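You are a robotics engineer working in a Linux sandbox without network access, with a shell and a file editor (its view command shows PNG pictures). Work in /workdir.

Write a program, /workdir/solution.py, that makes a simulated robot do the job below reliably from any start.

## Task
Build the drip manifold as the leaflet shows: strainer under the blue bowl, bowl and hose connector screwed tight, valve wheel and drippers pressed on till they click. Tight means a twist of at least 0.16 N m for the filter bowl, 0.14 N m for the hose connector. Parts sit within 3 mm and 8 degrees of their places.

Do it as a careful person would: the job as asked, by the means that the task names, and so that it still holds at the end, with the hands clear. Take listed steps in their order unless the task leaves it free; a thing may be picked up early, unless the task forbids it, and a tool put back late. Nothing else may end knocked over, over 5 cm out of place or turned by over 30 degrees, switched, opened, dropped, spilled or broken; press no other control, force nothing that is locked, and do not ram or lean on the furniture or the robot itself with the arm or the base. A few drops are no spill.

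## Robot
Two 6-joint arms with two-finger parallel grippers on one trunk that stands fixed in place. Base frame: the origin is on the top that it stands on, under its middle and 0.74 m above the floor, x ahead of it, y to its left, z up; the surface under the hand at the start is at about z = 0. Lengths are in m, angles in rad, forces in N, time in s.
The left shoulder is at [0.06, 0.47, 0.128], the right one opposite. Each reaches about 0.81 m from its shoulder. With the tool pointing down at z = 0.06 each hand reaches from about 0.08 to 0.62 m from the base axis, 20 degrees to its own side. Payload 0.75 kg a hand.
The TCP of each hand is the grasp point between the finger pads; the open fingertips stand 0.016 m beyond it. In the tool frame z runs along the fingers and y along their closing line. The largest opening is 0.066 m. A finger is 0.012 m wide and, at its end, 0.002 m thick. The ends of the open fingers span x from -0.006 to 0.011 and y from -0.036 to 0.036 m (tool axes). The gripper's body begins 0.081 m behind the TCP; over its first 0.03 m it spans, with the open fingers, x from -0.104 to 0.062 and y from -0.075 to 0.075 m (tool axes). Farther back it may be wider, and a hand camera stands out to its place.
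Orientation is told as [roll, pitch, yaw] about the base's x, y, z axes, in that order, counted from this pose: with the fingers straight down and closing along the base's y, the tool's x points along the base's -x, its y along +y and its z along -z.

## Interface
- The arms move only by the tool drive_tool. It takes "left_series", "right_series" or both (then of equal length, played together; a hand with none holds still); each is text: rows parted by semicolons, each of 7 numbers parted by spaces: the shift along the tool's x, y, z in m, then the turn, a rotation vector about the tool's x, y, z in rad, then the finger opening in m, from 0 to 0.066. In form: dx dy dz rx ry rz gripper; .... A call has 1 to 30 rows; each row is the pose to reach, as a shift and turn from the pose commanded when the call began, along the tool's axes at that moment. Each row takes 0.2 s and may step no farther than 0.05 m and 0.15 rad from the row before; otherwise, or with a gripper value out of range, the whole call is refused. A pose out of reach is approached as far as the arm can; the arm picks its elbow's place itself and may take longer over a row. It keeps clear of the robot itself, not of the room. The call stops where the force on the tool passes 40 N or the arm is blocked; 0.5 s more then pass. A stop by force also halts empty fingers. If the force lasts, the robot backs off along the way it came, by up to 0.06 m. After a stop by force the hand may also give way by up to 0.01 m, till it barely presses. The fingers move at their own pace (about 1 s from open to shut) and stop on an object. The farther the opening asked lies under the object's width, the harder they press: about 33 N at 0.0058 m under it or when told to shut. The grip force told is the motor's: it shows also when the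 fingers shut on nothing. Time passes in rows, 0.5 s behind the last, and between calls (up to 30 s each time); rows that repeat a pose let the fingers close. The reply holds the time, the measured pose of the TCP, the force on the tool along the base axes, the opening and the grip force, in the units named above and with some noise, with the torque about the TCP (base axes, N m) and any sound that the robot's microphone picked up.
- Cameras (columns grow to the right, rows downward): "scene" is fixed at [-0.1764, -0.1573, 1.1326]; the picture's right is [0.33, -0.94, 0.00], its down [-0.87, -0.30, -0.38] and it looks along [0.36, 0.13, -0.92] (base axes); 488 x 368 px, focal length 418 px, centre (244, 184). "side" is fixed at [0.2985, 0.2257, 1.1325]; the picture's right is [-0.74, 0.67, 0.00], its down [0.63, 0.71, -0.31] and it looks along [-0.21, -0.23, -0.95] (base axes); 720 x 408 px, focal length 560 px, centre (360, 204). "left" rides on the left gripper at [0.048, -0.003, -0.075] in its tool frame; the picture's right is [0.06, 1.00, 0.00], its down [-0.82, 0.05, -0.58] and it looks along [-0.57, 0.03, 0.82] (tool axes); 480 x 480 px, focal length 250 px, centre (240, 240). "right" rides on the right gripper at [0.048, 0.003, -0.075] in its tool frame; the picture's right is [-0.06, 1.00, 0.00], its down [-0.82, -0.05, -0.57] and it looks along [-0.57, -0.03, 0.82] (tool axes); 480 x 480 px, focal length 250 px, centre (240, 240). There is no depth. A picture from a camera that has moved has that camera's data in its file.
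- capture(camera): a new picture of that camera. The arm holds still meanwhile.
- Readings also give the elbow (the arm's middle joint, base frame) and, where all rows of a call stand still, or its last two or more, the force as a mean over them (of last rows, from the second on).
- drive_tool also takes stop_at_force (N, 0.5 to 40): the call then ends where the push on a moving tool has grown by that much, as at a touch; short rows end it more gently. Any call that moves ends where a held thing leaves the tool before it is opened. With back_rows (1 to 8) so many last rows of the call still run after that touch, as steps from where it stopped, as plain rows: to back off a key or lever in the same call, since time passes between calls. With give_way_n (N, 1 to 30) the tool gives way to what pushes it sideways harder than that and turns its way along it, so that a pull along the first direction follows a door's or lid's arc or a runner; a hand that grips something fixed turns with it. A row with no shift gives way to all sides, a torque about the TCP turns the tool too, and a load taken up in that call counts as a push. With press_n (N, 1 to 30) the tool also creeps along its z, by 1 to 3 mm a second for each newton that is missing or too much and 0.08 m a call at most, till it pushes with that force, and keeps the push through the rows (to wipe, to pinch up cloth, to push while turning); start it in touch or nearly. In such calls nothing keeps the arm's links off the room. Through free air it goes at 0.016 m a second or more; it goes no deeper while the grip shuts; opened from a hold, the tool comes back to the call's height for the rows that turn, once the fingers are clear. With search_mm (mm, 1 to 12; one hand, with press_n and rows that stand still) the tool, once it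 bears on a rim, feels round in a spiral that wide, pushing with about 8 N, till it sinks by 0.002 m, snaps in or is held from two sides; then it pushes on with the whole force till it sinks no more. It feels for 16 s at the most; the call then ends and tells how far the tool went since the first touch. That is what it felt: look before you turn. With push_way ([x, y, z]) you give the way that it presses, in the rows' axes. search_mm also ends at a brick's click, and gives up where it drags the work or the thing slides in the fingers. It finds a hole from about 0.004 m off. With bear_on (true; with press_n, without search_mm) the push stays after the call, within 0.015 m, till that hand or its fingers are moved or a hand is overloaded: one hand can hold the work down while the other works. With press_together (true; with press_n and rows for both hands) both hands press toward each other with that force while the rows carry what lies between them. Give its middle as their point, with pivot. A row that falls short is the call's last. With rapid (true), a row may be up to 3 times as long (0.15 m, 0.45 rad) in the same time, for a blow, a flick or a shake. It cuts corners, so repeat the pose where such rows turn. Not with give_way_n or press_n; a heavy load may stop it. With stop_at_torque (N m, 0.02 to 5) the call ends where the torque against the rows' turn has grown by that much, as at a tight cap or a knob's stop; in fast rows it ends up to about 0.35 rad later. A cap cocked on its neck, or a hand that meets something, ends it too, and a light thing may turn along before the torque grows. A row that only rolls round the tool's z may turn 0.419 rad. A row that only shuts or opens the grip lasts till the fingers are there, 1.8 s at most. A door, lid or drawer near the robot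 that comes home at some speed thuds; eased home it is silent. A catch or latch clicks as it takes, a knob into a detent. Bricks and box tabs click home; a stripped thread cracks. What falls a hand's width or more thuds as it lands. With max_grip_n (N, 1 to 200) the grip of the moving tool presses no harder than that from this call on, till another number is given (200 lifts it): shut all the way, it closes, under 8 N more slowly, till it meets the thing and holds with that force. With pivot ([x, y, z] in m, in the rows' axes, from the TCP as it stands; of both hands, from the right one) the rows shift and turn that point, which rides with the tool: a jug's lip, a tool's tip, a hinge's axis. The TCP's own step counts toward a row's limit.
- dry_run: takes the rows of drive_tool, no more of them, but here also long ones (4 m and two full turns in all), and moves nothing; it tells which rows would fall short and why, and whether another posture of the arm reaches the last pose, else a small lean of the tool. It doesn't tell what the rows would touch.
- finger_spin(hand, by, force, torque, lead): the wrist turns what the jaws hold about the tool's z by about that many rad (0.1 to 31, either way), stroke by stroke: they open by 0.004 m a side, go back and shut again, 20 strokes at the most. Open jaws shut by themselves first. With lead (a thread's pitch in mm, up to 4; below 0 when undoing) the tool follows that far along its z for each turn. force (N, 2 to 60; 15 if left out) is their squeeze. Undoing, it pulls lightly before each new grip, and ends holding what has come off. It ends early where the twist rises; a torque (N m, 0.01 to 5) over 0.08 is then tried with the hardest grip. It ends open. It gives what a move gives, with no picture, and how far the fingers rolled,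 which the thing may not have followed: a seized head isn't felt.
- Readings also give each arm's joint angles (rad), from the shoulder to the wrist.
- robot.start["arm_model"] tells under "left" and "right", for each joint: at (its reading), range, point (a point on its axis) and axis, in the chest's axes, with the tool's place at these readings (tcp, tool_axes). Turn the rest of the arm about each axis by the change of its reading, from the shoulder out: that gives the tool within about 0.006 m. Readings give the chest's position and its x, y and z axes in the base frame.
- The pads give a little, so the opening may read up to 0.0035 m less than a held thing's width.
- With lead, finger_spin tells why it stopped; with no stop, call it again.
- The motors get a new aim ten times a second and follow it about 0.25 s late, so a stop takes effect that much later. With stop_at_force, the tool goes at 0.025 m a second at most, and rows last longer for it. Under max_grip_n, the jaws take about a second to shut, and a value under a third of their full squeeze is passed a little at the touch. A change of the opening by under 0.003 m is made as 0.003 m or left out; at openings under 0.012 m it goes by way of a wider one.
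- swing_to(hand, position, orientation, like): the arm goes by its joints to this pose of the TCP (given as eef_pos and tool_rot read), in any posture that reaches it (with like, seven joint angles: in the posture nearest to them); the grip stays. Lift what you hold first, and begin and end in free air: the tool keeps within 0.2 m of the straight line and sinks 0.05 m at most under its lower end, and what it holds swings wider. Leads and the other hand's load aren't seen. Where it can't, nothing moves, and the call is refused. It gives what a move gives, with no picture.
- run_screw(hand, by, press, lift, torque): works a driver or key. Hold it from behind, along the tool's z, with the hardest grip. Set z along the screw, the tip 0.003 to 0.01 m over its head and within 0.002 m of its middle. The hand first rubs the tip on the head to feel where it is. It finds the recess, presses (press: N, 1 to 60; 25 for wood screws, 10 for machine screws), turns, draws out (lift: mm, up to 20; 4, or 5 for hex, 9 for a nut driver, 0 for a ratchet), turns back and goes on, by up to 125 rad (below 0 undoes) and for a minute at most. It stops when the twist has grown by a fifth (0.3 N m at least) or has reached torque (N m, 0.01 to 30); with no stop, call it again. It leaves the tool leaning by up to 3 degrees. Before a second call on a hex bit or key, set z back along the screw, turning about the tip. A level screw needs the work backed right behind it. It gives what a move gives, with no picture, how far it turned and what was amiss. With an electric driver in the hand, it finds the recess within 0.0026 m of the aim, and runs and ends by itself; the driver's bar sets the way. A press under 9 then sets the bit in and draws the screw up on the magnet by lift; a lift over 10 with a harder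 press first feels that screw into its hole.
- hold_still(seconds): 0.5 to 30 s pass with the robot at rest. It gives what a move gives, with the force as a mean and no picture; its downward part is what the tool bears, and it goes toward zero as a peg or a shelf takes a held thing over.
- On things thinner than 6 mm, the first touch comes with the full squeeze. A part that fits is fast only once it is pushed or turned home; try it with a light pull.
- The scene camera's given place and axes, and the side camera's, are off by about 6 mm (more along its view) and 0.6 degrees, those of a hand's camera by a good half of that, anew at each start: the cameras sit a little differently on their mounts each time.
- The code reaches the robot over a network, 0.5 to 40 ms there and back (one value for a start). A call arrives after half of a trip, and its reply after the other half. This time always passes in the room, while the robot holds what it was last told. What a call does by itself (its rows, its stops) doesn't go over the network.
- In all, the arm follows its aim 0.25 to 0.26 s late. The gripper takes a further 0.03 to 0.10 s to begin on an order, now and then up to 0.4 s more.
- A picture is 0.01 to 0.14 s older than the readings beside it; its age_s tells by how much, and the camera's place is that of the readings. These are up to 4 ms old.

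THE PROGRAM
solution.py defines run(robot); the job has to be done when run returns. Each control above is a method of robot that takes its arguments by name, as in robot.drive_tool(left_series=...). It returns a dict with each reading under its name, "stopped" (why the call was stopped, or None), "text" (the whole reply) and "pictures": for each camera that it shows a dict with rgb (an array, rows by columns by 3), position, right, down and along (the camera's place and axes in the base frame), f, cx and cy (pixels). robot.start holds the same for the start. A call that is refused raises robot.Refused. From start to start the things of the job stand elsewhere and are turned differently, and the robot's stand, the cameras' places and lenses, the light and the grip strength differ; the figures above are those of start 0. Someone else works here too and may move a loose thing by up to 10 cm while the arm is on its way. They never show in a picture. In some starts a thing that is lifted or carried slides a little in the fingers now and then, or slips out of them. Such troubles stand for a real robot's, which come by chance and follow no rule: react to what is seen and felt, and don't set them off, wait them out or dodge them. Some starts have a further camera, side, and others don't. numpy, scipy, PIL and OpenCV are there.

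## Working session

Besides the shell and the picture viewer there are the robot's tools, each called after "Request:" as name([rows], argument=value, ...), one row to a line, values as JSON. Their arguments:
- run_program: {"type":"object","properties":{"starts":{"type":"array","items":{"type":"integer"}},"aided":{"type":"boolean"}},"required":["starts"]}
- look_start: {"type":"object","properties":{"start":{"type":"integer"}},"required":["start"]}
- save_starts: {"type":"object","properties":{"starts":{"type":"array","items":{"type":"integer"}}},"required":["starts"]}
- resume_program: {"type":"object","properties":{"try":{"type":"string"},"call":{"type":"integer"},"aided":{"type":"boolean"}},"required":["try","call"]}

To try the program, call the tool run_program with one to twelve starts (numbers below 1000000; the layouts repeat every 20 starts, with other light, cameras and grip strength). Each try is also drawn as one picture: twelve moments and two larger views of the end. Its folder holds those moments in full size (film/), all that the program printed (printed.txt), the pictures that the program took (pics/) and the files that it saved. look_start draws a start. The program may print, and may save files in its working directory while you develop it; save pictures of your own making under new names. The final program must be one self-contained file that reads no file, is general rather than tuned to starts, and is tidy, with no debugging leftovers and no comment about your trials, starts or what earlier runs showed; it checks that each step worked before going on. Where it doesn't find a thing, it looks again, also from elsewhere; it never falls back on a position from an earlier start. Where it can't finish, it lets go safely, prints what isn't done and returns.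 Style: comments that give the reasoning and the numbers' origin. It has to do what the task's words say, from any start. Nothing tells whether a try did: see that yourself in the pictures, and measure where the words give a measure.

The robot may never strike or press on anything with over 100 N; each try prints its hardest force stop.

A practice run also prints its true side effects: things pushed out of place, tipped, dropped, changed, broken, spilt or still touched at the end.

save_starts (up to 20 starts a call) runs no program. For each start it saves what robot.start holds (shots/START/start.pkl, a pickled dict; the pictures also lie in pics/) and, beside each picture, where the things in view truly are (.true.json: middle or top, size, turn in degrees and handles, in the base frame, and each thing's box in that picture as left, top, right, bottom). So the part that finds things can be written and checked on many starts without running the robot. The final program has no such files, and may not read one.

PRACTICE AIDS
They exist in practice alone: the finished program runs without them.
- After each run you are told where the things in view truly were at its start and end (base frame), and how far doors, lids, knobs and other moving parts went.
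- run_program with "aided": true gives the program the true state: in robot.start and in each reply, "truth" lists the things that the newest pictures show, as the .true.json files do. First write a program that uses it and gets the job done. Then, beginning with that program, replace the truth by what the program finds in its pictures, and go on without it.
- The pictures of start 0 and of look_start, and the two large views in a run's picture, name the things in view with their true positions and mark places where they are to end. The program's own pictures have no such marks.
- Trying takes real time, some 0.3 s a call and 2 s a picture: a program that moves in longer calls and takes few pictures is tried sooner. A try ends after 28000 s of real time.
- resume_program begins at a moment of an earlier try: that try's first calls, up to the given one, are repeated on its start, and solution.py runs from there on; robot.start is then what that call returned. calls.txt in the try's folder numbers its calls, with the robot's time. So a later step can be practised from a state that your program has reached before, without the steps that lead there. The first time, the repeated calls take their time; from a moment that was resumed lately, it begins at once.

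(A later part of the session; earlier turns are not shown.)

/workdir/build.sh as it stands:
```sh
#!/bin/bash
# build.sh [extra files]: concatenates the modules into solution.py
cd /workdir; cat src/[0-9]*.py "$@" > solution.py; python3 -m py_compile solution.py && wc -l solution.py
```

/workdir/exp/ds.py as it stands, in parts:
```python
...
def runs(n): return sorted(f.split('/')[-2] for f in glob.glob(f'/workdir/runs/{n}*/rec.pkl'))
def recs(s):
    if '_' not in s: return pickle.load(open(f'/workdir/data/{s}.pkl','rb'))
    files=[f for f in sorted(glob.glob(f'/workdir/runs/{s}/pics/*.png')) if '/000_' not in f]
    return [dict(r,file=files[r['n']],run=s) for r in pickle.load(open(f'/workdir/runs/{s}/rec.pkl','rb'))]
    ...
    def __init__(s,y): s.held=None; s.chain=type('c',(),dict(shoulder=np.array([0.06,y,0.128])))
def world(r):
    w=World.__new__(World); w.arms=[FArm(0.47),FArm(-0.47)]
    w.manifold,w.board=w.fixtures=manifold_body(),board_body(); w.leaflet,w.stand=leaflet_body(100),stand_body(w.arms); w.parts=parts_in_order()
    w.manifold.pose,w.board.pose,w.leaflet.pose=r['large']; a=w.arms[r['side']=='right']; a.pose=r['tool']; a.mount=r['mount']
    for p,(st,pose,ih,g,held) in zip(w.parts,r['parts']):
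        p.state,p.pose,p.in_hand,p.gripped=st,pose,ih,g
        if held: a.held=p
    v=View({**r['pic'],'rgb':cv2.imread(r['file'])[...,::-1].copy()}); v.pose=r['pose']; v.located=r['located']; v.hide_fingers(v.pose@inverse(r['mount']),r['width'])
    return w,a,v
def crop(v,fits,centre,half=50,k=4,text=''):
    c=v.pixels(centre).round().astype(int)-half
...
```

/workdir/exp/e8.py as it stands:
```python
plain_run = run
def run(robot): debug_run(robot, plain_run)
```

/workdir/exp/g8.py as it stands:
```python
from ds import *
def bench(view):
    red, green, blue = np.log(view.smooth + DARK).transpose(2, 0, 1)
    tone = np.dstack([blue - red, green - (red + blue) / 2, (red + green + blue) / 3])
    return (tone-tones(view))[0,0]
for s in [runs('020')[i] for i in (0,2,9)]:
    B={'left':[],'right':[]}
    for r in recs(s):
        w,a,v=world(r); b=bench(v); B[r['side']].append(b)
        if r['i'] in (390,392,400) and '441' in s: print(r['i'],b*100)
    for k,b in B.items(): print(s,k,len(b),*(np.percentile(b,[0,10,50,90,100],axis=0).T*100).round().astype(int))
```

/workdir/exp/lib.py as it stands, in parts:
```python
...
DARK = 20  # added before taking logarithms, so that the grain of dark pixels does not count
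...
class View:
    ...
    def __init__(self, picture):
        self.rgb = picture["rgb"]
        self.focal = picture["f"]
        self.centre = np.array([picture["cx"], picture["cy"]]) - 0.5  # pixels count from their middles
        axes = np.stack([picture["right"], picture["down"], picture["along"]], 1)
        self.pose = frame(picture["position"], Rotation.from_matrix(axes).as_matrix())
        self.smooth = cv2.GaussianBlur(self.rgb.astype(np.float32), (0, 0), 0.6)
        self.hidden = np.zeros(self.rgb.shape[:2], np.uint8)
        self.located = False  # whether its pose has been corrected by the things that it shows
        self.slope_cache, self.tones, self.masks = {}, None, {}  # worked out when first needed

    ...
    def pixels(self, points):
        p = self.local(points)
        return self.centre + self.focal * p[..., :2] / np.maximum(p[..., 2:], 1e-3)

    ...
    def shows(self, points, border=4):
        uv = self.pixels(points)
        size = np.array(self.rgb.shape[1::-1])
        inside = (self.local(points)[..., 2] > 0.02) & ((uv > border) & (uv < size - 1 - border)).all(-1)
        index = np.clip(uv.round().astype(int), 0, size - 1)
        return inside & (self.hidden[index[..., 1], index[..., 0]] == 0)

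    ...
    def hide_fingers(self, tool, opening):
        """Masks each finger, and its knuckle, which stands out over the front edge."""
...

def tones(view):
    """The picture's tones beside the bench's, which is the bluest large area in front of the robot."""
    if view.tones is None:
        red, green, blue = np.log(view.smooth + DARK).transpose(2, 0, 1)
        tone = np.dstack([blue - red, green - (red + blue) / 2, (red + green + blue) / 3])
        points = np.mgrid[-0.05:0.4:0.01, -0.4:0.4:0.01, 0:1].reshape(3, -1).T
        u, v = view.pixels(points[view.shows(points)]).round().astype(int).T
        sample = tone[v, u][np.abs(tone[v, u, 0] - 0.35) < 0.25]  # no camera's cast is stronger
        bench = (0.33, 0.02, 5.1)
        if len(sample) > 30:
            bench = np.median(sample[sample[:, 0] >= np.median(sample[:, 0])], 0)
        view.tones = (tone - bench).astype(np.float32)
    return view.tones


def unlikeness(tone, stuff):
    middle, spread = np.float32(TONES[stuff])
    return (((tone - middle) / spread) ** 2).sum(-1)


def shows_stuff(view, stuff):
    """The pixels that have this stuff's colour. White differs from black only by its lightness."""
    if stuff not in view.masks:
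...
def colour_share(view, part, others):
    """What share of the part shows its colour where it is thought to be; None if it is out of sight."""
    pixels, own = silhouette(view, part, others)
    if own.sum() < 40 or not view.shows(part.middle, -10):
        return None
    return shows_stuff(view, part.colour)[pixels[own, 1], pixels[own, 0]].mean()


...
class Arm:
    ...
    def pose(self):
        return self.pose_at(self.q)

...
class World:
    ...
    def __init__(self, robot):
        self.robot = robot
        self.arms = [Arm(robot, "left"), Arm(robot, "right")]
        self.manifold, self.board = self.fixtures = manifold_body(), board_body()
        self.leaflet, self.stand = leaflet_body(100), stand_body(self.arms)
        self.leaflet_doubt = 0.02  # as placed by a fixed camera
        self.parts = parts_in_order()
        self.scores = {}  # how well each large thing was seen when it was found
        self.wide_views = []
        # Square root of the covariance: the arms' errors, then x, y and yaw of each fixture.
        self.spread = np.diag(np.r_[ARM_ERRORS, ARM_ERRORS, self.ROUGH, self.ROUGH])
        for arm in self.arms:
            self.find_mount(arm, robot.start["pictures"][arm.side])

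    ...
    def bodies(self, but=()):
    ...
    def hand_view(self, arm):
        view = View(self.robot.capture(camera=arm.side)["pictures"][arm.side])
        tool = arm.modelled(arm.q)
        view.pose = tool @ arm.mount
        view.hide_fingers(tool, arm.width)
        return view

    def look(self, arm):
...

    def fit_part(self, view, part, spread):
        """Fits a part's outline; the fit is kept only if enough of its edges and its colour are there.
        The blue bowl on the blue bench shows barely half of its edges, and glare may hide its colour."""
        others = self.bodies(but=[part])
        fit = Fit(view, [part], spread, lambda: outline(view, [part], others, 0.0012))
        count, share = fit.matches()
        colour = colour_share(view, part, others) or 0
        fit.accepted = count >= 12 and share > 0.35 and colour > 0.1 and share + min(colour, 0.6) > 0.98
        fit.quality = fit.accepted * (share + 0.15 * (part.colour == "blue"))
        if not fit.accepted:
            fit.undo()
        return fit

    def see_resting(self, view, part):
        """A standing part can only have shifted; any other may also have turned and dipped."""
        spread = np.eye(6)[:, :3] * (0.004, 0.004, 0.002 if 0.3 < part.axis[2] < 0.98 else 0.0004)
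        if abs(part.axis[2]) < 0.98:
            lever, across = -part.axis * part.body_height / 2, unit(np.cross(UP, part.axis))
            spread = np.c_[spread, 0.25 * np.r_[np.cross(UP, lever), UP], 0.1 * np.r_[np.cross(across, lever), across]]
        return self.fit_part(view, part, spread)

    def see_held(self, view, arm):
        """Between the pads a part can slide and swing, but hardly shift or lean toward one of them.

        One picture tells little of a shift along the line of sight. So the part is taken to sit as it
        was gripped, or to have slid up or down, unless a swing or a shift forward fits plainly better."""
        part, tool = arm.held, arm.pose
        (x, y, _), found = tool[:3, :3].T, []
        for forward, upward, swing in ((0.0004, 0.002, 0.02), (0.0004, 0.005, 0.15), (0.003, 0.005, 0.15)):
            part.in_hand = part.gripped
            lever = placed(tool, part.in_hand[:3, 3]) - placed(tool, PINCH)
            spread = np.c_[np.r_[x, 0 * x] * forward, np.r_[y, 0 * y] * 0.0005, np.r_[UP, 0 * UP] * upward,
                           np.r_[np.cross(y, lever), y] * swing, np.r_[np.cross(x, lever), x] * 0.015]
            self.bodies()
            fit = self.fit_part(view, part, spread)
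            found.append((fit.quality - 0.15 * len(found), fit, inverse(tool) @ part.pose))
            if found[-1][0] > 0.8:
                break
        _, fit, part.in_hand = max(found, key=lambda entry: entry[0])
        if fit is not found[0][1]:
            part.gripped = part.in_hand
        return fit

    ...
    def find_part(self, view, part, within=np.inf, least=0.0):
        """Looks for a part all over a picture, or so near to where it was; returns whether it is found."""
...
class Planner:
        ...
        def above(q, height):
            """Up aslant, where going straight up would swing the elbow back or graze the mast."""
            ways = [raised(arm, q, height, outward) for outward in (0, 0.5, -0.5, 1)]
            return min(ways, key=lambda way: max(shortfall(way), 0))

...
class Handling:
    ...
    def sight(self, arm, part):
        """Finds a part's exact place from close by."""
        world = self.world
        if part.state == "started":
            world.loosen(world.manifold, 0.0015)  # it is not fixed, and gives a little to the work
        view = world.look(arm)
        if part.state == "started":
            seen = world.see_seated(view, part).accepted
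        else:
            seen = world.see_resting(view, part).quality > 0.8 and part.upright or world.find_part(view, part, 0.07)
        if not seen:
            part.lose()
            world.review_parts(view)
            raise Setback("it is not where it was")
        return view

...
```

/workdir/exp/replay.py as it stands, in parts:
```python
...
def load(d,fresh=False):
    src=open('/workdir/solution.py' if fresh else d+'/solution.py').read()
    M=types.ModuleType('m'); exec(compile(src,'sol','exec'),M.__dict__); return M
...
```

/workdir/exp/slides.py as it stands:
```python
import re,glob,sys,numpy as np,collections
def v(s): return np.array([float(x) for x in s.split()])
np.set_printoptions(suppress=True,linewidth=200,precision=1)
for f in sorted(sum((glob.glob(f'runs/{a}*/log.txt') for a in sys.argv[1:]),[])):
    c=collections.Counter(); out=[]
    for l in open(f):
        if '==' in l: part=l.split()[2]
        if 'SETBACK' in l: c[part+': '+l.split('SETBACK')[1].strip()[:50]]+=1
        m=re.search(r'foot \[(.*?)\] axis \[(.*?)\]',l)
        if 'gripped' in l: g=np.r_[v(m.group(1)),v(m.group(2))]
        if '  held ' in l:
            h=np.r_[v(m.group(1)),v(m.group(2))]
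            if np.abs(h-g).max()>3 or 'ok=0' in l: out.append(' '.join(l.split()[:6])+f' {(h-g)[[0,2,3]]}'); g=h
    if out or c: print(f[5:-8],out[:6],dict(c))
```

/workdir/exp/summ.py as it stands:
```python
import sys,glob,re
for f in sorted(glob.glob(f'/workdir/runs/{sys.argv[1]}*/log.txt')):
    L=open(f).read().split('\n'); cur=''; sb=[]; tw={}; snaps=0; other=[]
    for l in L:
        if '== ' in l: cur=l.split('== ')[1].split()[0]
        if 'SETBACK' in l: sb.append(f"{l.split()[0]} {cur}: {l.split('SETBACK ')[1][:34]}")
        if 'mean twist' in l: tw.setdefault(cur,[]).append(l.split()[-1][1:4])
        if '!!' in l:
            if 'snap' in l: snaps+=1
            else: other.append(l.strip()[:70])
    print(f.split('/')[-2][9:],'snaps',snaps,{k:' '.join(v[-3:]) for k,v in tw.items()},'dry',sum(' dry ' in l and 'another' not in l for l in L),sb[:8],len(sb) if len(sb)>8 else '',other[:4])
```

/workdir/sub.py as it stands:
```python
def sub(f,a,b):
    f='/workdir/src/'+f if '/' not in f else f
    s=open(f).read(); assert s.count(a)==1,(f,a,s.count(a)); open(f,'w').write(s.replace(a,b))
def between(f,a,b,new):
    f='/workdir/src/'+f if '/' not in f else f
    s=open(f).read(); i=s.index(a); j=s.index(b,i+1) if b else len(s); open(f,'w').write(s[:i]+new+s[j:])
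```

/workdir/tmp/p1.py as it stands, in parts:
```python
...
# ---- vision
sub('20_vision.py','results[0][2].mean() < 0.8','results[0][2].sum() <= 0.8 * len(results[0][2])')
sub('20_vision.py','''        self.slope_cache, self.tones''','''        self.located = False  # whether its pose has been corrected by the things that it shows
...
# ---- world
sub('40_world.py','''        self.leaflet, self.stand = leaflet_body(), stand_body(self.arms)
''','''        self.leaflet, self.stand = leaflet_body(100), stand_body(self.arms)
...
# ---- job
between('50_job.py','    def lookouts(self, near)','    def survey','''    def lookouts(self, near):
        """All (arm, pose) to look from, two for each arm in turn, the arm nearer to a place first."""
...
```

```bash
cd /workdir && python3 - <<'E'
from sub import *
between('25_finding.py','def tones(view):','def unlikeness','''def tones(view):
    """The picture's tones beside the bench's, which is the bluest large area in front of the robot. From
    close by the bowl may be larger, so there the bench has to be as blue as this camera saw it from above."""
    if view.tones is None:
        red, green, blue = np.log(view.smooth + DARK).transpose(2, 0, 1)
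        tone = np.dstack([blue - red, green - (red + blue) / 2, (red + green + blue) / 3])
        points = np.mgrid[-0.05:0.4:0.01, -0.4:0.4:0.01, 0:1].reshape(3, -1).T
        u, v = view.pixels(points[view.shows(points)]).round().astype(int).T
        from_above = view.pose[2, 3] > 0.3
        bench, within = np.array([0.33, 0.02, 5.1]), 0.25  # no camera's cast is stronger
        if view.bench_tones and not from_above:
            bench, within = np.median(view.bench_tones, 0), 0.05
        sample = tone[v, u][np.abs(tone[v, u, 0] - bench[0]) < within]
        if len(sample) > 30:
            bench = np.median(sample[sample[:, 0] >= np.median(sample[:, 0])], 0)
            if from_above:
                view.bench_tones.append(bench)
        view.tones = (tone - bench).astype(np.float32)
    return view.tones


''')
sub('20_vision.py','''        self.slope_cache,''','''        self.bench_tones = []  # as other pictures of this camera have shown it
        self.slope_cache,''')
sub('40_world.py','''        view.hide_fingers(tool, arm.width)
        return view''','''        view.hide_fingers(tool, arm.width)
        view.bench_tones = self.bench_tones[arm]
        return view''')
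sub('40_world.py','''        self.wide_views = []
''','''        self.wide_views = []
        self.bench_tones = {arm: [] for arm in self.arms}
''')
sub('40_world.py','''    def fit_part(self, view, part, spread):''','''    def fit_part(self, view, part, spread, felt=False):''')
sub('40_world.py','''        The blue bowl on the blue bench shows barely half of its edges, and glare may hide its colour."""''','''        The blue bowl on the blue bench shows barely half of its edges, and glare may hide a colour;
        one that the fingers feel needs none if its edges are good."""''')
sub('40_world.py','''        colour = colour_share(view, part, others) or 0
''','''        colour = max(colour_share(view, part, others) or 0, 0.2 * felt)
''')
sub('40_world.py','''            fit = self.fit_part(view, part, spread)
            found''','''            fit = self.fit_part(view, part, spread, felt=True)
            found''')
sub('50_job.py','''            seen = world.see_resting(view, part).quality > 0.8 and part.upright or world.find_part(view, part, 0.07)
''','''            seen = (world.see_resting(view, part).quality > 0.8 and part.upright
                    or world.find_part(view, part, part.height, least=0.5) or world.find_part(view, part, 0.07))
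''')
sub('exp/ds.py',"    return w,a,v\n","    v.bench_tones=BT.setdefault((r['file'].split('/')[-3],r['side']),[])\n    return w,a,v\n")
sub('exp/ds.py',"def world(r):","BT={}\ndef world(r):")
E
cat src/[0-9]*.py exp/dbg.py > exp/lib.py; cd exp; export OMP_NUM_THREADS=1 OPENBLAS_NUM_THREADS=1; timeout 500 python3 g8.py; cat > g9.py <<'E'
from ds import *
import collections
S=collections.defaultdict(list)
for s in runs(sys.argv[1]):
    for r in recs(s):
        w,a,v=world(r); tones(v)
        for k,P in enumerate(w.parts):
            if P.pose is not None and np.linalg.norm((P.position-a.pose[:3,3])[:2])<0.025 and not (k==0 and w.parts[1].state!='loose'):
                c=colour_share(v,P,w.bodies(but=[P]))
                if c is not None: S[P.colour].append((round(c,2),s[-3:],r['i']))
for k,l in S.items(): l.sort(); print(k,len(l),np.percentile([x[0]*100 for x in l],[5,25,50]),[f'{a}:{b}:{c}' for a,b,c in l[:6]])
E
timeout 560 python3 g9.py 020
```

```text
020_start430 left 33 [35 35 36 38 39] [2 2 2 2 2] [503 509 519 526 527]
020_start430 right 80 [36 38 40 42 42] [2 2 3 3 3] [478 512 526 533 541]
020_start434 left 71 [28 29 30 32 32] [1 1 1 1 1] [493 509 523 531 539]
020_start434 right 35 [35 36 37 38 38] [2 2 2 2 2] [504 509 514 520 523]
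390 [ 23.1   3.2 512.6]
392 [ 22.9   3.3 503.8]
400 [ 22.8   3.2 506.7]
020_start441 left 54 [20 21 22 23 25] [2 3 3 3 3] [482 493 502 519 525]
020_start441 right 62 [20 22 23 23 24] [3 3 3 3 4] [486 503 513 519 524]
yellow 126 [63.2 77.  84. ] ['0.51:444:45', '0.53:440:34', '0.56:434:23', '0.62:434:25', '0.62:438:13', '0.63:434:54']
blue 215 [81. 94. 98.] ['0.08:441:98', '0.44:439:86', '0.58:439:81', '0.62:441:88', '0.62:441:93', '0.68:436:85']
orange 321 [93. 95. 96.] ['0.88:430:234', '0.88:434:166', '0.91:430:236', '0.91:441:292', '0.92:435:323', '0.92:436:224']
white 92 [73.8 86.8 98. ] ['0.0:430:387', '0.0:434:329', '0.66:442:328', '0.69:438:372', '0.71:430:371', '0.76:434:338']
green 270 [90. 94. 99.] ['0.84:430:440', '0.84:441:558', '0.85:440:455', '0.86:430:490', '0.87:437:479', '0.87:440:437']
red 252 [83.  90.8 99. ] ['0.0:430:584', '0.0:433:500', '0.0:440:626', '0.71:440:630', '0.73:430:536', '0.79:430:536']
```

```bash
cd /workdir && ./build.sh exp/dbg.py exp/e8.py; df -h /workdir | tail -1; du -sh runs
```

```text
2190 solution.py
/dev/vda        252G  4.2G   77G   6% /
2.1G	runs
```

Request:
run_program(starts=[1003,1005,1006,1007,1008,1009,1011,1012,1016,1017,1030,1024], aided=true)

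```text
start 1003: the program ran to its end; ended at 838 s after 589 calls; force stops 0; side effects: none; picture: runs/021_start1003/film.png
truly, at the start (base frame, m): drip manifold middle [0.159, -0.134, 0.04], turned -90.0 degrees; strainer middle [0.142, 0.243, 0.037], turned 97.0 degrees; filter bowl middle [0.133, 0.317, 0.041], turned 97.0 degrees; hose connector middle [0.151, 0.168, 0.03], turned 97.0 degrees; valve wheel middle [0.074, 0.119, 0.018], turned 97.0 degrees; red dripper middle [0.05, 0.323, 0.022], turned 97.0 degrees; green dripper middle [0.062, 0.224, 0.022], turned 97.0 degrees; green dripper middle [0.067, 0.174, 0.022], turned 97.0 degrees; red dripper middle [0.056, 0.273, 0.022], turned 97.0 degrees; scrap tray middle [0.305, -0.678, 0.013], turned -84.0 degrees; fittings board middle [0.102, 0.223, 0.005], turned -83.0 degrees; manifold leaflet middle [0.457, 0.078, 0.133], turned -63.0 degrees
truly, at the end (base frame, m): drip manifold middle [0.159, -0.133, 0.04], turned -90.0 degrees; strainer middle [0.16, -0.043, 0.096], turned -174.0 degrees; filter bowl middle [0.159, -0.043, 0.1], turned 96.0 degrees; hose connector middle [0.16, 0.022, 0.089], turned 104.0 degrees; valve wheel middle [0.159, -0.111, 0.077], turned 83.0 degrees; red dripper middle [0.159, -0.166, 0.077], turned 83.0 degrees; green dripper middle [0.158, -0.246, 0.077], turned 128.0 degrees; green dripper middle [0.159, -0.206, 0.077], turned 145.0 degrees; red dripper middle [0.158, -0.286, 0.077], turned 126.0 degrees; fittings board middle [0.102, 0.223, 0.005], turned -83.0 degrees; manifold leaflet middle [0.457, 0.078, 0.133], turned -63.0 degrees; scrap tray middle [0.305, -0.678, 0.013], turned -84.0 degrees
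truly, parts that move: slit tray blank front side wall turns from 90 (shut) to 0 (open) degrees: 0 at the start, 0 to 0 on the way, 0 at the end; slit tray blank front right corner tab turns from 90 (shut) to 0 (open) degrees: 0 at the start, 0 to 0 on the way, 0 at the end; slit tray blank right end wall turns from 90 (shut) to 0 (open) degrees: 0 at the start, 0 to 0 on the way, 0 at the end
The manifold is built.
calls 579 real 1457 setbacks 0

start 1005: the program ran to its end; ended at 890 s after 635 calls; force stops 0; side effects: none; picture: runs/021_start1005/film.png
truly, at the start (base frame, m): drip manifold middle [0.152, -0.145, 0.04], turned -92.0 degrees; strainer middle [0.106, 0.239, 0.037], turned 94.0 degrees; filter bowl middle [0.101, 0.313, 0.041], turned 94.0 degrees; hose connector middle [0.112, 0.164, 0.03], turned 94.0 degrees; valve wheel middle [0.033, 0.118, 0.018], turned 94.0 degrees; red dripper middle [0.018, 0.323, 0.022], turned 94.0 degrees; green dripper middle [0.025, 0.223, 0.022], turned 94.0 degrees; green dripper middle [0.029, 0.173, 0.022], turned 94.0 degrees; red dripper middle [0.022, 0.273, 0.022], turned 94.0 degrees; scrap tray middle [0.27, -0.684, 0.013], turned -86.0 degrees; manifold leaflet middle [0.376, 0.006, 0.133], turned -71.0 degrees; fittings board middle [0.066, 0.221, 0.005], turned -86.0 degrees
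truly, at the end (base frame, m): drip manifold middle [0.152, -0.145, 0.04], turned -92.0 degrees; strainer middle [0.156, -0.054, 0.096], turned -164.0 degrees; filter bowl middle [0.156, -0.055, 0.1], turned 119.0 degrees; hose connector middle [0.159, 0.01, 0.089], turned 92.0 degrees; valve wheel middle [0.153, -0.123, 0.077], turned 47.0 degrees; red dripper middle [0.151, -0.178, 0.077], turned 167.0 degrees; green dripper middle [0.147, -0.258, 0.077], turned 91.0 degrees; green dripper middle [0.149, -0.218, 0.077], turned 82.0 degrees; red dripper middle [0.145, -0.298, 0.077], turned 152.0 degrees; fittings board middle [0.066, 0.221, 0.005], turned -86.0 degrees; manifold leaflet middle [0.376, 0.006, 0.133], turned -71.0 degrees; scrap tray middle [0.27, -0.684, 0.013], turned -86.0 degrees
The manifold is built.
calls 621 real 1529 setbacks 1

start 1006: the program ran to its end; ended at 887 s after 619 calls; force stops 0; side effects: none; picture: runs/021_start1006/film.png
truly, at the start (base frame, m): drip manifold middle [0.169, -0.125, 0.04], turned -80.0 degrees; strainer middle [0.095, 0.248, 0.037], turned 97.0 degrees; filter bowl middle [0.086, 0.322, 0.041], turned 97.0 degrees; hose connector middle [0.104, 0.174, 0.03], turned 97.0 degrees; valve wheel middle [0.028, 0.124, 0.018], turned 97.0 degrees; red dripper middle [0.003, 0.327, 0.022], turned 97.0 degrees; green dripper middle [0.015, 0.228, 0.022], turned 97.0 degrees; green dripper middle [0.021, 0.178, 0.022], turned 97.0 degrees; red dripper middle [0.009, 0.278, 0.022], turned 97.0 degrees; scrap tray middle [0.306, -0.665, 0.013], turned -83.0 degrees; manifold leaflet middle [0.423, 0.033, 0.133], turned -69.0 degrees; fittings board middle [0.055, 0.228, 0.005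], turned -83.0 degrees
truly, at the end (base frame, m): drip manifold middle [0.17, -0.124, 0.04], turned -80.0 degrees; strainer middle [0.154, -0.035, 0.096], turned -180.0 degrees; filter bowl middle [0.154, -0.035, 0.1], turned -7.0 degrees; hose connector middle [0.143, 0.029, 0.089], turned 67.0 degrees; valve wheel middle [0.166, -0.102, 0.077], turned 46.0 degrees; red dripper middle [0.175, -0.157, 0.077], turned -179.0 degrees; green dripper middle [0.189, -0.235, 0.077], turned 166.0 degrees; green dripper middle [0.182, -0.196, 0.077], turned 151.0 degrees; red dripper middle [0.195, -0.275, 0.077], turned 135.0 degrees; fittings board middle [0.055, 0.228, 0.005], turned -83.0 degrees; manifold leaflet middle [0.423, 0.033, 0.133], turned -69.0 degrees; scrap tray middle [0.306, -0.665, 0.013], turned -83.0 degrees
The manifold is built.
calls 609 real 1529 setbacks 0

start 1007: the program ran to its end; ended at 877 s after 620 calls; force stops 0; side effects: none; picture: runs/021_start1007/film.png
truly, at the start (base frame, m): drip manifold middle [0.139, -0.142, 0.04], turned -88.0 degrees; strainer middle [0.148, 0.25, 0.037], turned 89.0 degrees; filter bowl middle [0.149, 0.325, 0.041], turned 89.0 degrees; hose connector middle [0.147, 0.175, 0.03], turned 89.0 degrees; valve wheel middle [0.064, 0.137, 0.018], turned 89.0 degrees; red dripper middle [0.068, 0.342, 0.022], turned 89.0 degrees; green dripper middle [0.066, 0.242, 0.022], turned 89.0 degrees; green dripper middle [0.065, 0.192, 0.022], turned 89.0 degrees; red dripper middle [0.067, 0.292, 0.022], turned 89.0 degrees; scrap tray middle [0.272, -0.677, 0.013], turned -88.0 degrees; fittings board middle [0.106, 0.236, 0.005], turned -91.0 degrees; manifold leaflet middle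 [0.366, -0.032, 0.133], turned -87.0 degrees
truly, at the end (base frame, m): drip manifold middle [0.139, -0.142, 0.04], turned -88.0 degrees; strainer middle [0.136, -0.052, 0.096], turned -180.0 degrees; filter bowl middle [0.136, -0.053, 0.1], turned 41.0 degrees; hose connector middle [0.133, 0.012, 0.089], turned 78.0 degrees; valve wheel middle [0.138, -0.12, 0.077], turned 75.0 degrees; red dripper middle [0.144, -0.295, 0.077], turned 105.0 degrees; green dripper middle [0.141, -0.215, 0.077], turned 120.0 degrees; green dripper middle [0.143, -0.255, 0.077], turned 61.0 degrees; red dripper middle [0.14, -0.175, 0.077], turned 96.0 degrees; fittings board middle [0.106, 0.236, 0.005], turned -91.0 degrees; manifold leaflet middle [0.366, -0.032, 0.133], turned -87.0 degrees; scrap tray middle [0.272, -0.677, 0.013], turned -88.0 degrees
The manifold is built.
calls 607 real 1474 setbacks 1

start 1008: the program ran to its end; ended at 976 s after 693 calls; force stops 0; side effects: none; picture: runs/021_start1008/film.png
truly, at the start (base frame, m): drip manifold middle [0.154, -0.159, 0.04], turned -87.0 degrees; strainer middle [0.104, 0.222, 0.037], turned 95.0 degrees; filter bowl middle [0.098, 0.297, 0.041], turned 95.0 degrees; hose connector middle [0.11, 0.148, 0.03], turned 95.0 degrees; valve wheel middle [0.032, 0.101, 0.018], turned 95.0 degrees; red dripper middle [0.015, 0.306, 0.022], turned 95.0 degrees; green dripper middle [0.023, 0.206, 0.022], turned 95.0 degrees; green dripper middle [0.027, 0.156, 0.022], turned 95.0 degrees; red dripper middle [0.019, 0.256, 0.022], turned 95.0 degrees; scrap tray middle [0.265, -0.699, 0.013], turned -85.0 degrees; manifold leaflet middle [0.374, -0.107, 0.133], turned -78.0 degrees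; fittings board middle [0.063, 0.204, 0.005], turned -85.0 degrees
truly, at the end (base frame, m): drip manifold middle [0.154, -0.158, 0.04], turned -87.0 degrees; strainer middle [0.15, -0.069, 0.096], turned 67.0 degrees; filter bowl middle [0.15, -0.068, 0.1], turned 106.0 degrees; hose connector middle [0.147, -0.003, 0.089], turned 103.0 degrees; valve wheel middle [0.153, -0.136, 0.077], turned 137.0 degrees; red dripper middle [0.156, -0.191, 0.077], turned -162.0 degrees; green dripper middle [0.158, -0.231, 0.077], turned 82.0 degrees; green dripper middle [0.16, -0.271, 0.077], turned 46.0 degrees; red dripper middle [0.162, -0.311, 0.077], turned 80.0 degrees; manifold leaflet middle [0.374, -0.107, 0.133], turned -78.0 degrees; fittings board middle [0.063, 0.204, 0.005], turned -85.0 degrees; scrap tray middle [0.265, -0.699, 0.013], turned -85.0 degrees
The manifold is built.
calls 680 real 1650 setbacks 2

start 1009: the program ran to its end; ended at 905 s after 649 calls; force stops 0; side effects: none; picture: runs/021_start1009/film.png
truly, at the start (base frame, m): drip manifold middle [0.12, -0.174, 0.04], turned -88.0 degrees; strainer middle [0.123, 0.209, 0.037], turned 88.0 degrees; filter bowl middle [0.125, 0.284, 0.041], turned 88.0 degrees; hose connector middle [0.121, 0.134, 0.03], turned 88.0 degrees; valve wheel middle [0.038, 0.097, 0.018], turned 88.0 degrees; red dripper middle [0.044, 0.302, 0.022], turned 88.0 degrees; green dripper middle [0.041, 0.202, 0.022], turned 88.0 degrees; green dripper middle [0.039, 0.152, 0.022], turned 88.0 degrees; red dripper middle [0.042, 0.252, 0.022], turned 88.0 degrees; scrap tray middle [0.193, -0.725, 0.013], turned -92.0 degrees; manifold leaflet middle [0.442, -0.05, 0.133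], turned -78.0 degrees
truly, at the end (base frame, m): drip manifold middle [0.12, -0.173, 0.04], turned -88.0 degrees; strainer middle [0.117, -0.084, 0.096], turned 90.0 degrees; filter bowl middle [0.117, -0.083, 0.1], turned 67.0 degrees; hose connector middle [0.115, -0.018, 0.089], turned 80.0 degrees; valve wheel middle [0.119, -0.151, 0.077], turned -119.0 degrees; red dripper middle [0.125, -0.326, 0.077], turned 66.0 degrees; green dripper middle [0.122, -0.246, 0.077], turned 101.0 degrees; green dripper middle [0.123, -0.286, 0.077], turned 103.0 degrees; red dripper middle [0.121, -0.206, 0.077], turned 104.0 degrees; fittings board middle [0.081, 0.196, 0.005], turned -92.0 degrees; manifold leaflet middle [0.442, -0.05, 0.133], turned -78.0 degrees
The manifold is built.
calls 632 real 1531 setbacks 1

start 1011: the program ran to its end; ended at 901 s after 663 calls; force stops 0; side effects: none; picture: runs/021_start1011/film.png
truly, at the start (base frame, m): drip manifold middle [0.211, -0.143, 0.04], turned -73.0 degrees; strainer middle [0.2, 0.235, 0.037], turned 86.0 degrees; filter bowl middle [0.205, 0.309, 0.041], turned 86.0 degrees; hose connector middle [0.195, 0.16, 0.03], turned 86.0 degrees; valve wheel middle [0.111, 0.125, 0.018], turned 86.0 degrees; red dripper middle [0.125, 0.33, 0.022], turned 86.0 degrees; green dripper middle [0.118, 0.23, 0.022], turned 86.0 degrees; green dripper middle [0.114, 0.18, 0.022], turned 86.0 degrees; red dripper middle [0.121, 0.28, 0.022], turned 86.0 degrees; manifold leaflet middle [0.51, -0.016, 0.133], turned -88.0 degrees; fittings board middle [0.157, 0.222, 0.005], turned -94.0 degrees
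truly, at the end (base frame, m): drip manifold middle [0.211, -0.143, 0.04], turned -73.0 degrees; filter bowl middle [0.185, -0.057, 0.1], turned 39.0 degrees; hose connector middle [0.166, 0.005, 0.089], turned 80.0 degrees; valve wheel middle [0.205, -0.122, 0.077], turned 58.0 degrees; red dripper middle [0.22, -0.175, 0.077], turned -138.0 degrees; green dripper middle [0.243, -0.251, 0.077], turned 103.0 degrees; green dripper middle [0.232, -0.213, 0.077], turned 103.0 degrees; red dripper middle [0.255, -0.29, 0.077], turned 104.0 degrees; fittings board middle [0.157, 0.222, 0.005], turned -94.0 degrees
The manifold is built.
calls 652 real 1496 setbacks 0

start 1012: the program ran to its end; ended at 893 s after 648 calls; force stops 0; side effects: none; picture: runs/021_start1012/film.png
truly, at the start (base frame, m): drip manifold middle [0.138, 0.165, 0.04], turned 98.0 degrees; strainer middle [0.096, -0.222, 0.037], turned -89.0 degrees; filter bowl middle [0.098, -0.297, 0.041], turned -89.0 degrees; hose connector middle [0.095, -0.147, 0.03], turned -89.0 degrees; valve wheel middle [0.176, -0.105, 0.018], turned -89.0 degrees; red dripper middle [0.18, -0.31, 0.022], turned -89.0 degrees; green dripper middle [0.178, -0.21, 0.022], turned -89.0 degrees; green dripper middle [0.177, -0.16, 0.022], turned -89.0 degrees; red dripper middle [0.179, -0.26, 0.022], turned -89.0 degrees; fittings board middle [0.138, -0.206, 0.005], turned 91.0 degrees
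truly, at the end (base frame, m): drip manifold middle [0.137, 0.165, 0.04], turned 97.0 degrees; strainer middle [0.149, 0.076, 0.096], turned -113.0 degrees; filter bowl middle [0.149, 0.076, 0.1], turned -149.0 degrees; hose connector middle [0.157, 0.011, 0.089], turned -106.0 degrees; valve wheel middle [0.14, 0.143, 0.077], turned -96.0 degrees; red dripper middle [0.132, 0.198, 0.077], turned -97.0 degrees; green dripper middle [0.127, 0.237, 0.077], turned -83.0 degrees; green dripper middle [0.122, 0.277, 0.077], turned -96.0 degrees; red dripper middle [0.117, 0.317, 0.077], turned -82.0 degrees; fittings board middle [0.138, -0.206, 0.005], turned 91.0 degrees
truly, parts that move: brown take-away box right front ear turns from 90 (shut) to 0 (open) degrees: -0 at the start, -0 to -0 on the way, -0 at the end; brown take-away box right side turns from 90 (shut) to 0 (open) degrees: 0 at the start, 0 to 0 on the way, 0 at the end; brown take-away box right back ear turns from 90 (shut) to 0 (open) degrees: 0 at the start, 0 to 0 on the way, 0 at the end; slit tray blank front left corner tab turns from 90 (shut) to 0 (open) degrees: 0 at the start, 0 to 0 on the way, 0 at the end; brown take-away box right lid wing turns from 90 (shut) to 0 (open) degrees: 0 at the start, 0 to 0 on the way, 0 at the end; slit tray blank front side wall turns from 90 (shut) to 0 (open) degrees: 0 at the start, 0 to 0 on the way, 0 at the end; slit tray blank right end wall turns from 90 (shut) to 0 (open) degrees: 0 at the start, 0 to 0 on the way, 0 at the end
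The manifold is built.
calls 636 real 1517 setbacks 0

start 1016: the program ran to its end; ended at 916 s after 649 calls; force stops 0; side effects: none; picture: runs/021_start1016/film.png
truly, at the start (base frame, m): drip manifold middle [0.145, 0.169, 0.04], turned 86.0 degrees; strainer middle [0.062, -0.209, 0.037], turned -96.0 degrees; filter bowl middle [0.054, -0.283, 0.041], turned -96.0 degrees; hose connector middle [0.069, -0.134, 0.03], turned -96.0 degrees; valve wheel middle [0.155, -0.102, 0.018], turned -96.0 degrees; red dripper middle [0.135, -0.306, 0.022], turned -96.0 degrees; green dripper middle [0.145, -0.207, 0.022], turned -96.0 degrees; green dripper middle [0.15, -0.157, 0.022], turned -96.0 degrees; red dripper middle [0.14, -0.257, 0.022], turned -96.0 degrees; fittings board middle [0.105, -0.198, 0.005], turned 84.0 degrees
truly, at the end (base frame, m): drip manifold middle [0.145, 0.169, 0.04], turned 86.0 degrees; strainer middle [0.138, 0.08, 0.096], turned -131.0 degrees; filter bowl middle [0.139, 0.079, 0.1], turned -93.0 degrees; hose connector middle [0.134, 0.015, 0.089], turned -95.0 degrees; valve wheel middle [0.144, 0.147, 0.077], turned -100.0 degrees; red dripper middle [0.148, 0.202, 0.077], turned -85.0 degrees; green dripper middle [0.151, 0.242, 0.077], turned -115.0 degrees; green dripper middle [0.154, 0.282, 0.077], turned -99.0 degrees; red dripper middle [0.157, 0.322, 0.077], turned -85.0 degrees; fittings board middle [0.105, -0.198, 0.005], turned 84.0 degrees
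The manifold is built.
calls 634 real 1497 setbacks 1

start 1017: the program ran to its end; ended at 942 s after 672 calls; force stops 0; side effects: none; picture: runs/021_start1017/film.png
truly, at the start (base frame, m): drip manifold middle [0.152, -0.148, 0.04], turned -93.0 degrees; strainer middle [0.175, 0.248, 0.037], turned 90.0 degrees; filter bowl middle [0.175, 0.323, 0.041], turned 90.0 degrees; hose connector middle [0.174, 0.173, 0.03], turned 90.0 degrees; valve wheel middle [0.092, 0.133, 0.018], turned 90.0 degrees; red dripper middle [0.094, 0.338, 0.022], turned 90.0 degrees; green dripper middle [0.093, 0.238, 0.022], turned 90.0 degrees; green dripper middle [0.092, 0.188, 0.022], turned 90.0 degrees; red dripper middle [0.093, 0.288, 0.022], turned 90.0 degrees; scrap tray middle [0.266, -0.685, 0.013], turned -90.0 degrees; fittings board middle [0.133, 0.233, 0.005], turned -90.0 degrees; manifold leaflet middle [0.382, -0.088, 0.133], turned -87.0 degrees
truly, at the end (base frame, m): drip manifold middle [0.151, -0.148, 0.04], turned -93.0 degrees; strainer middle [0.156, -0.058, 0.096], turned 55.0 degrees; filter bowl middle [0.156, -0.058, 0.1], turned 110.0 degrees; hose connector middle [0.16, 0.007, 0.089], turned 83.0 degrees; valve wheel middle [0.153, -0.126, 0.077], turned 71.0 degrees; red dripper middle [0.143, -0.3, 0.077], turned 55.0 degrees; green dripper middle [0.147, -0.22, 0.077], turned 70.0 degrees; green dripper middle [0.145, -0.26, 0.077], turned 71.0 degrees; red dripper middle [0.15, -0.181, 0.077], turned 55.0 degrees; fittings board middle [0.133, 0.233, 0.005], turned -90.0 degrees; manifold leaflet middle [0.382, -0.088, 0.133], turned -87.0 degrees; scrap tray middle [0.266, -0.685, 0.013], turned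 -90.0 degrees
The manifold is built.
calls 658 real 1561 setbacks 0

start 1030: the program ran to its end; ended at 894 s after 622 calls; force stops 0; side effects: none; picture: runs/021_start1030/film.png
truly, at the start (base frame, m): drip manifold middle [0.175, 0.139, 0.04], turned 89.0 degrees; strainer middle [0.101, -0.251, 0.037], turned -92.0 degrees; filter bowl middle [0.099, -0.326, 0.041], turned -92.0 degrees; hose connector middle [0.104, -0.176, 0.03], turned -92.0 degrees; valve wheel middle [0.187, -0.139, 0.018], turned -92.0 degrees; red dripper middle [0.18, -0.344, 0.022], turned -92.0 degrees; green dripper middle [0.183, -0.244, 0.022], turned -92.0 degrees; green dripper middle [0.185, -0.194, 0.022], turned -92.0 degrees; red dripper middle [0.182, -0.294, 0.022], turned -92.0 degrees; fittings board middle [0.144, -0.237, 0.005], turned 88.0 degrees
truly, at the end (base frame, m): drip manifold middle [0.175, 0.138, 0.04], turned 89.0 degrees; strainer middle [0.173, 0.047, 0.096], turned 27.0 degrees; filter bowl middle [0.172, 0.048, 0.1], turned -57.0 degrees; hose connector middle [0.171, -0.017, 0.089], turned -93.0 degrees; valve wheel middle [0.174, 0.116, 0.077], turned -125.0 degrees; red dripper middle [0.175, 0.171, 0.077], turned -62.0 degrees; green dripper middle [0.176, 0.211, 0.077], turned -94.0 degrees; green dripper middle [0.177, 0.251, 0.077], turned -94.0 degrees; red dripper middle [0.178, 0.291, 0.077], turned -94.0 degrees; fittings board middle [0.144, -0.237, 0.005], turned 88.0 degrees
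The manifold is built.
calls 612 real 1476 setbacks 0

start 1024: the program ran to its end; ended at 1001 s after 721 calls; force stops 0; side effects: none; picture: runs/021_start1024/film.png
truly, at the start (base frame, m): drip manifold middle [0.174, -0.141, 0.04], turned -90.0 degrees; strainer middle [0.178, 0.248, 0.037], turned 89.0 degrees; filter bowl middle [0.179, 0.323, 0.041], turned 89.0 degrees; hose connector middle [0.177, 0.173, 0.03], turned 89.0 degrees; valve wheel middle [0.094, 0.134, 0.018], turned 89.0 degrees; red dripper middle [0.097, 0.339, 0.022], turned 89.0 degrees; green dripper middle [0.096, 0.239, 0.022], turned 89.0 degrees; green dripper middle [0.095, 0.189, 0.022], turned 89.0 degrees; red dripper middle [0.097, 0.289, 0.022], turned 89.0 degrees; scrap tray middle [0.27, -0.679, 0.013], turned -89.0 degrees; fittings board middle [0.136, 0.234, 0.005], turned -91.0 degrees; manifold leaflet middle [0.395, -0.047, 0.133], turned -88.0 degrees
truly, at the end (base frame, m): drip manifold middle [0.172, -0.14, 0.04], turned -90.0 degrees; strainer middle [0.172, -0.049, 0.096], turned 73.0 degrees; filter bowl middle [0.172, -0.05, 0.1], turned 9.0 degrees; hose connector middle [0.172, 0.015, 0.089], turned 92.0 degrees; valve wheel middle [0.172, -0.118, 0.077], turned 56.0 degrees; red dripper middle [0.173, -0.173, 0.077], turned 58.0 degrees; green dripper middle [0.173, -0.213, 0.077], turned 58.0 degrees; green dripper middle [0.173, -0.253, 0.077], turned 58.0 degrees; red dripper middle [0.173, -0.293, 0.077], turned 58.0 degrees; fittings board middle [0.136, 0.234, 0.005], turned -91.0 degrees; manifold leaflet middle [0.395, -0.047, 0.133], turned -88.0 degrees; scrap tray middle [0.27, -0.679, 0.013], turned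 -89.0 degrees
The manifold is built.
calls 708 real 1638 setbacks 1
```

```bash
cd /workdir && python3 exp/summ.py 021; python3 exp/slides.py 021 | cut -d'{' -f1 | cut -c1-250; python3 - <<'E'
import pickle
log=pickle.load(open('runs/021_start1011/log.pkl','rb'))
L=[(i,t['centre'],t['tilt']) for i,(m,k,o) in enumerate(log) for t in o.get('truth') or [] if t['name']=='strainer' and m=='capture']
print(L[-3:], len(log))
E
```

```text
1003 snaps 5 {'filter': '.22 .24 .28', 'hose': '.17 .09 .16'} dry 0 []  []
1005 snaps 5 {'filter': '.20 .23 .28', 'hose': '.21 .22 .28'} dry 0 ['54 filter: it does not lie as it seemed']  []
1006 snaps 5 {'filter': '.25 .24 .30', 'hose': '.16 .21 .24'} dry 0 []  []
1007 snaps 5 {'filter': '.20 .23 .26', 'hose': '.22 .22 .23'} dry 0 ['512 red: it does not lie as it seemed']  []
1008 snaps 5 {'filter': '.21 .25 .27', 'hose': '.17 .20 .24'} dry 0 ['622 red: it has missed its seat', '649 red: it has missed its seat']  []
1009 snaps 5 {'filter': '.25 .25 .27', 'hose': '.09 .18 .17'} dry 0 ['579 red: it is not where it was']  []
1011 snaps 5 {'filter': '.19 .24 .28', 'hose': '.07 .12 .23'} dry 0 []  []
1012 snaps 5 {'filter': '.21 .24 .28', 'hose': '.15 .23'} dry 0 []  []
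1016 snaps 5 {'filter': '.23 .23 .28', 'hose': '.16 .22 .24'} dry 0 ['80 filter: it does not lie as it seemed']  []
1017 snaps 5 {'filter': '.21 .24 .28', 'hose': '.17 .20 .24'} dry 0 []  []
1024 snaps 5 {'filter': '.19 .22 .26', 'hose': '.21 .21 .20'} dry 0 ['392 valve: it is not where it was']  []
1030 snaps 5 {'filter': '.24 .25 .32', 'hose': '.15 .25'} dry 0 []  []
021_start1003 ['59 held blue ok=1 49 0.65 [ 0.1  4.1 -2.1]', '369 held green ok=1 45 1.00 [-1.  -0.4  6.4]'] 
021_start1005 ['415 held green ok=1 42 0.95 [-1.2 -0.7  8.1]'] 
021_start1006 ['388 held green ok=1 39 0.87 [-1.1 -0.2  6.7]'] 
021_start1007 [] 
021_start1008 ['369 held white ok=1 58 1.00 [-1.2 -0.3  7.3]'] 
021_start1009 [] 
021_start1011 ['408 held green ok=1 40 0.98 [-1.1 -1.3  6.1]', '479 held green ok=1 38 0.97 [-0.9 -0.7  5.3]', '536 held red ok=1 36 1.00 [-1.1 -0.7  7.9]'] 
021_start1012 ['80 held blue ok=1 61 0.79 [-3.8  4.   1.9]'] 
021_start1016 [] 
021_start1017 ['633 held red ok=1 44 1.00 [-1.1 -0.1  4.8]'] 
021_start1024 ['532 held green ok=1 37 1.00 [-0.9 -0.5  5.4]'] 
[(628, [0.185, -0.057, 0.096], 0), (648, [0.185, -0.057, 0.096], 0), (650, [0.185, -0.057, 0.096], 0)] 652
```

View /workdir/runs/021_start1011/film.png

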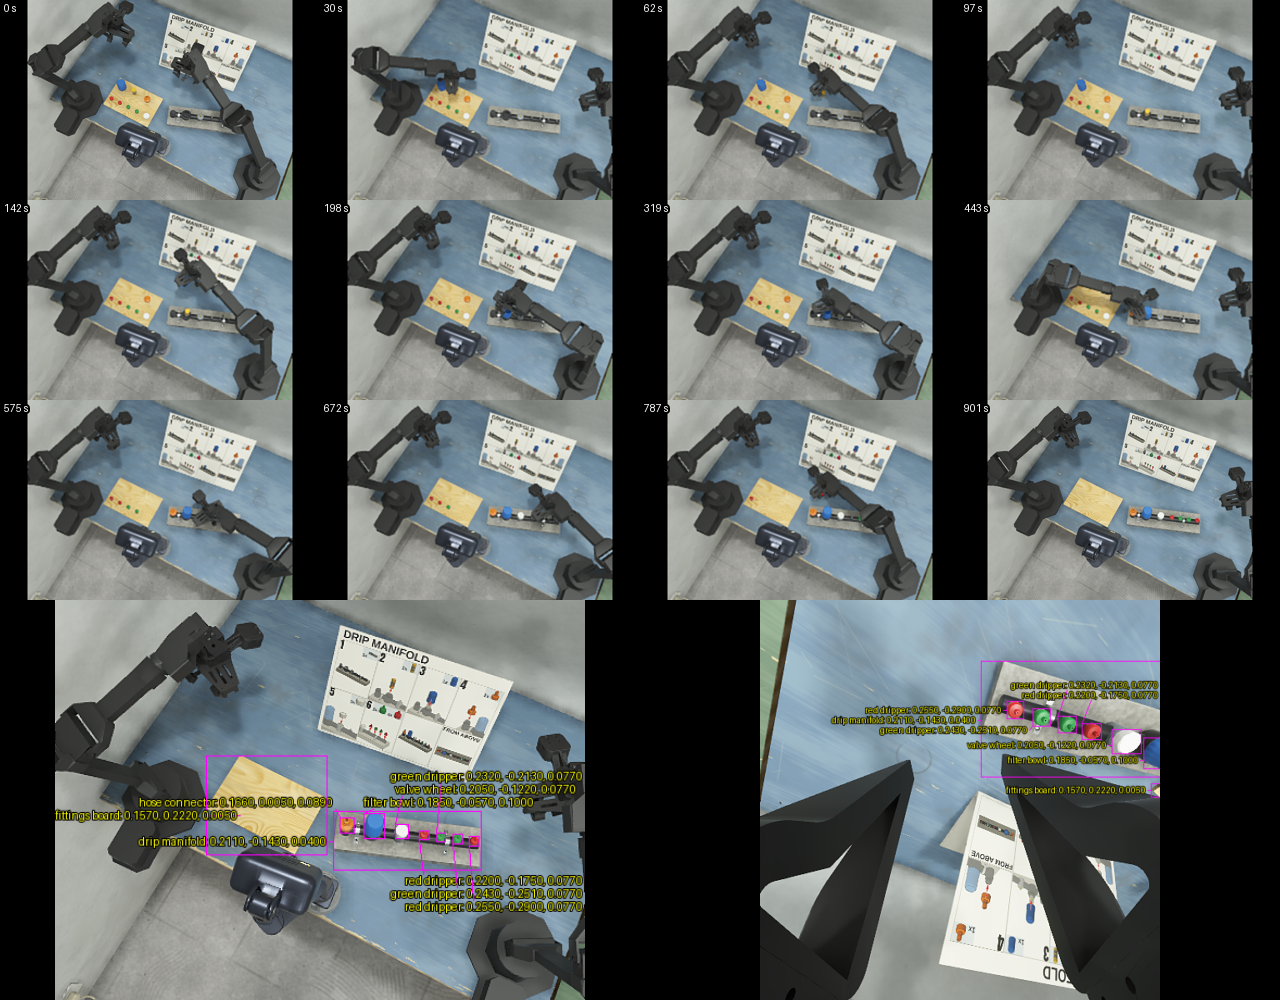

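```bash
cd /workdir && cat > exp/tight.py <<'E'
import pickle,glob,sys,numpy as np
from scipy.spatial.transform import Rotation
name=sys.argv[1]
for f in sorted(sum([glob.glob(f'/workdir/runs/{n}*/log.pkl') for n in sys.argv[2:]],[])):
    log=pickle.load(open(f,'rb')); rows=[]; side=None
    for i,(m,k,o) in enumerate(log):
        if m=='drive_tool': side='left' if 'left_series' in k else 'right'
        T={t['name']:t for t in o.get('truth') or []}
        if m in('drive_tool','hold_still') and name in T and 'drip manifold' in T:
            t=T[name]
            if t['centre'][2]>0.08 and t['foot_top_z'][0]<0.0785 and np.linalg.norm(np.subtract(o[side+'_eef_pos'],t['centre'])[:2])<0.035 and o[side+'_gripper_force']>15:
                tw=(Rotation.from_euler('xyz',o[side+'_tool_rot']).as_matrix()[:,2]@o[side+'_moment'])
                if m=='hold_still': rows[-1][1].append(tw)
                else: rows.append([t['yaw']-T['drip manifold']['yaw'],[tw],o[side+'_gripper_force'],o[side+'_joint angles'][6]])
    y=-np.degrees(np.unwrap(np.radians([r[0] for r in rows]))); y-=y[0]
    print(f.split('/')[-2][9:],f'F{rows[-1][2]:.0f} tot {y[-1]:.0f} drag {np.median([np.mean(r[1]) for r in rows[10:40]])*100:.0f} |',' '.join(f"{a-y[-1]:.0f}:{np.mean(r[1])*100:.0f}" for a,r in zip(y,rows) if a>y[-1]-36))
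E
python3 exp/tight.py "hose connector" 020 021; python3 exp/tight.py "filter bowl" 021 | head -6
```

```text
430 F33 tot 1088 drag 4 | -34:2 -19:5 -5:18 -3:19 0:25
433 F30 tot 1077 drag 3 | -28:7 -28:0 -22:5 -9:20 -6:22 -3:25 0:27
434 F33 tot 1075 drag 3 | -32:5 -18:10 -4:21 -1:23 0:16 0:13 0:19
435 F33 tot 1071 drag 5 | -33:7 -33:-5 -28:6 -14:4 0:26
436 F32 tot 1100 drag 4 | -33:3 -28:3 -27:-1 -22:5 -7:17 -5:22 -2:19 0:27
437 F28 tot 1074 drag 4 | -24:5 -24:6 -19:11 -5:20 -3:22 0:26
438 F33 tot 1080 drag 4 | -22:9 -9:15 -6:21 -4:20 -4:3 0:29
439 F29 tot 1080 drag 2 | -29:5 -29:2 -23:1 -9:13 -7:20 -4:21 -2:17 0:27
440 F33 tot 1078 drag 4 | -35:2 -34:1 -29:4 -15:13 -12:17 -10:20 -7:20 -4:22 -2:21 0:26
441 F34 tot 1080 drag 4 | -24:8 -24:-3 -20:8 -9:6 0:37
442 F30 tot 1071 drag 2 | -22:2 -22:-1 -17:7 -3:19 0:23
444 F32 tot 1077 drag 3 | -31:6 -30:-4 -25:9 -11:14 -8:15 -5:21 -3:22 0:24
1003 F33 tot 1073 drag 3 | -25:6 -25:-1 -19:4 -6:15 -3:21 -1:17 -1:9 0:17
1005 F29 tot 1079 drag 4 | -34:3 -33:3 -28:7 -14:17 -12:13 -10:10 -10:12 -9:17 -6:17 -5:21 -2:22 0:28
1006 F33 tot 1105 drag 3 | -22:2 -8:15 -5:16 -3:21 0:25
1007 F31 tot 1078 drag 2 | -32:5 -18:9 -9:22 -10:-5 -5:22 -3:23 0:24
1008 F33 tot 1071 drag 3 | -21:1 -8:13 -5:18 -2:21 0:24
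1009 F33 tot 1077 drag 2 | -25:3 -17:10 -17:-2 -12:15 -10:14 -7:19 -5:20 -4:21 -4:10 -2:18 0:17
1011 F33 tot 1073 drag 3 | -25:2 -11:4 -6:8 -6:-1 -1:13 0:24
1012 F30 tot 1088 drag 4 | -31:5 -18:6 -4:15 -4:-2 0:23
1016 F33 tot 1076 drag 4 | -35:4 -21:8 -8:20 -7:13 -5:16 -3:22 0:24
1017 F31 tot 1083 drag 3 | -22:6 -8:16 -6:20 -4:17 -2:20 0:24
1024 F34 tot 1076 drag 2 | -32:7 -32:-0 -27:3 -14:12 -11:9 -10:19 -7:22 -4:21 -2:21 0:21
1030 F33 tot 1080 drag 2 | -35:6 -35:9 -29:7 -15:9 -2:16 0:25
1003 F33 tot 1081 drag 5 | -22:4 -9:20 -6:22 -3:25 0:28
1005 F29 tot 1132 drag 6 | -22:5 -8:17 -5:20 -3:24 0:29
1006 F33 tot 1184 drag 5 | -25:4 -11:16 -8:19 -5:25 -3:25 0:30
1007 F30 tot 1128 drag 4 | -33:4 -19:6 -5:20 -3:23 0:27
1008 F31 tot 1068 drag 5 | -24:8 -11:18 -8:16 -5:22 -2:25 0:28
1009 F33 tot 1101 drag 5 | -25:3 -11:15 -8:20 -6:25 -3:26 0:28
```

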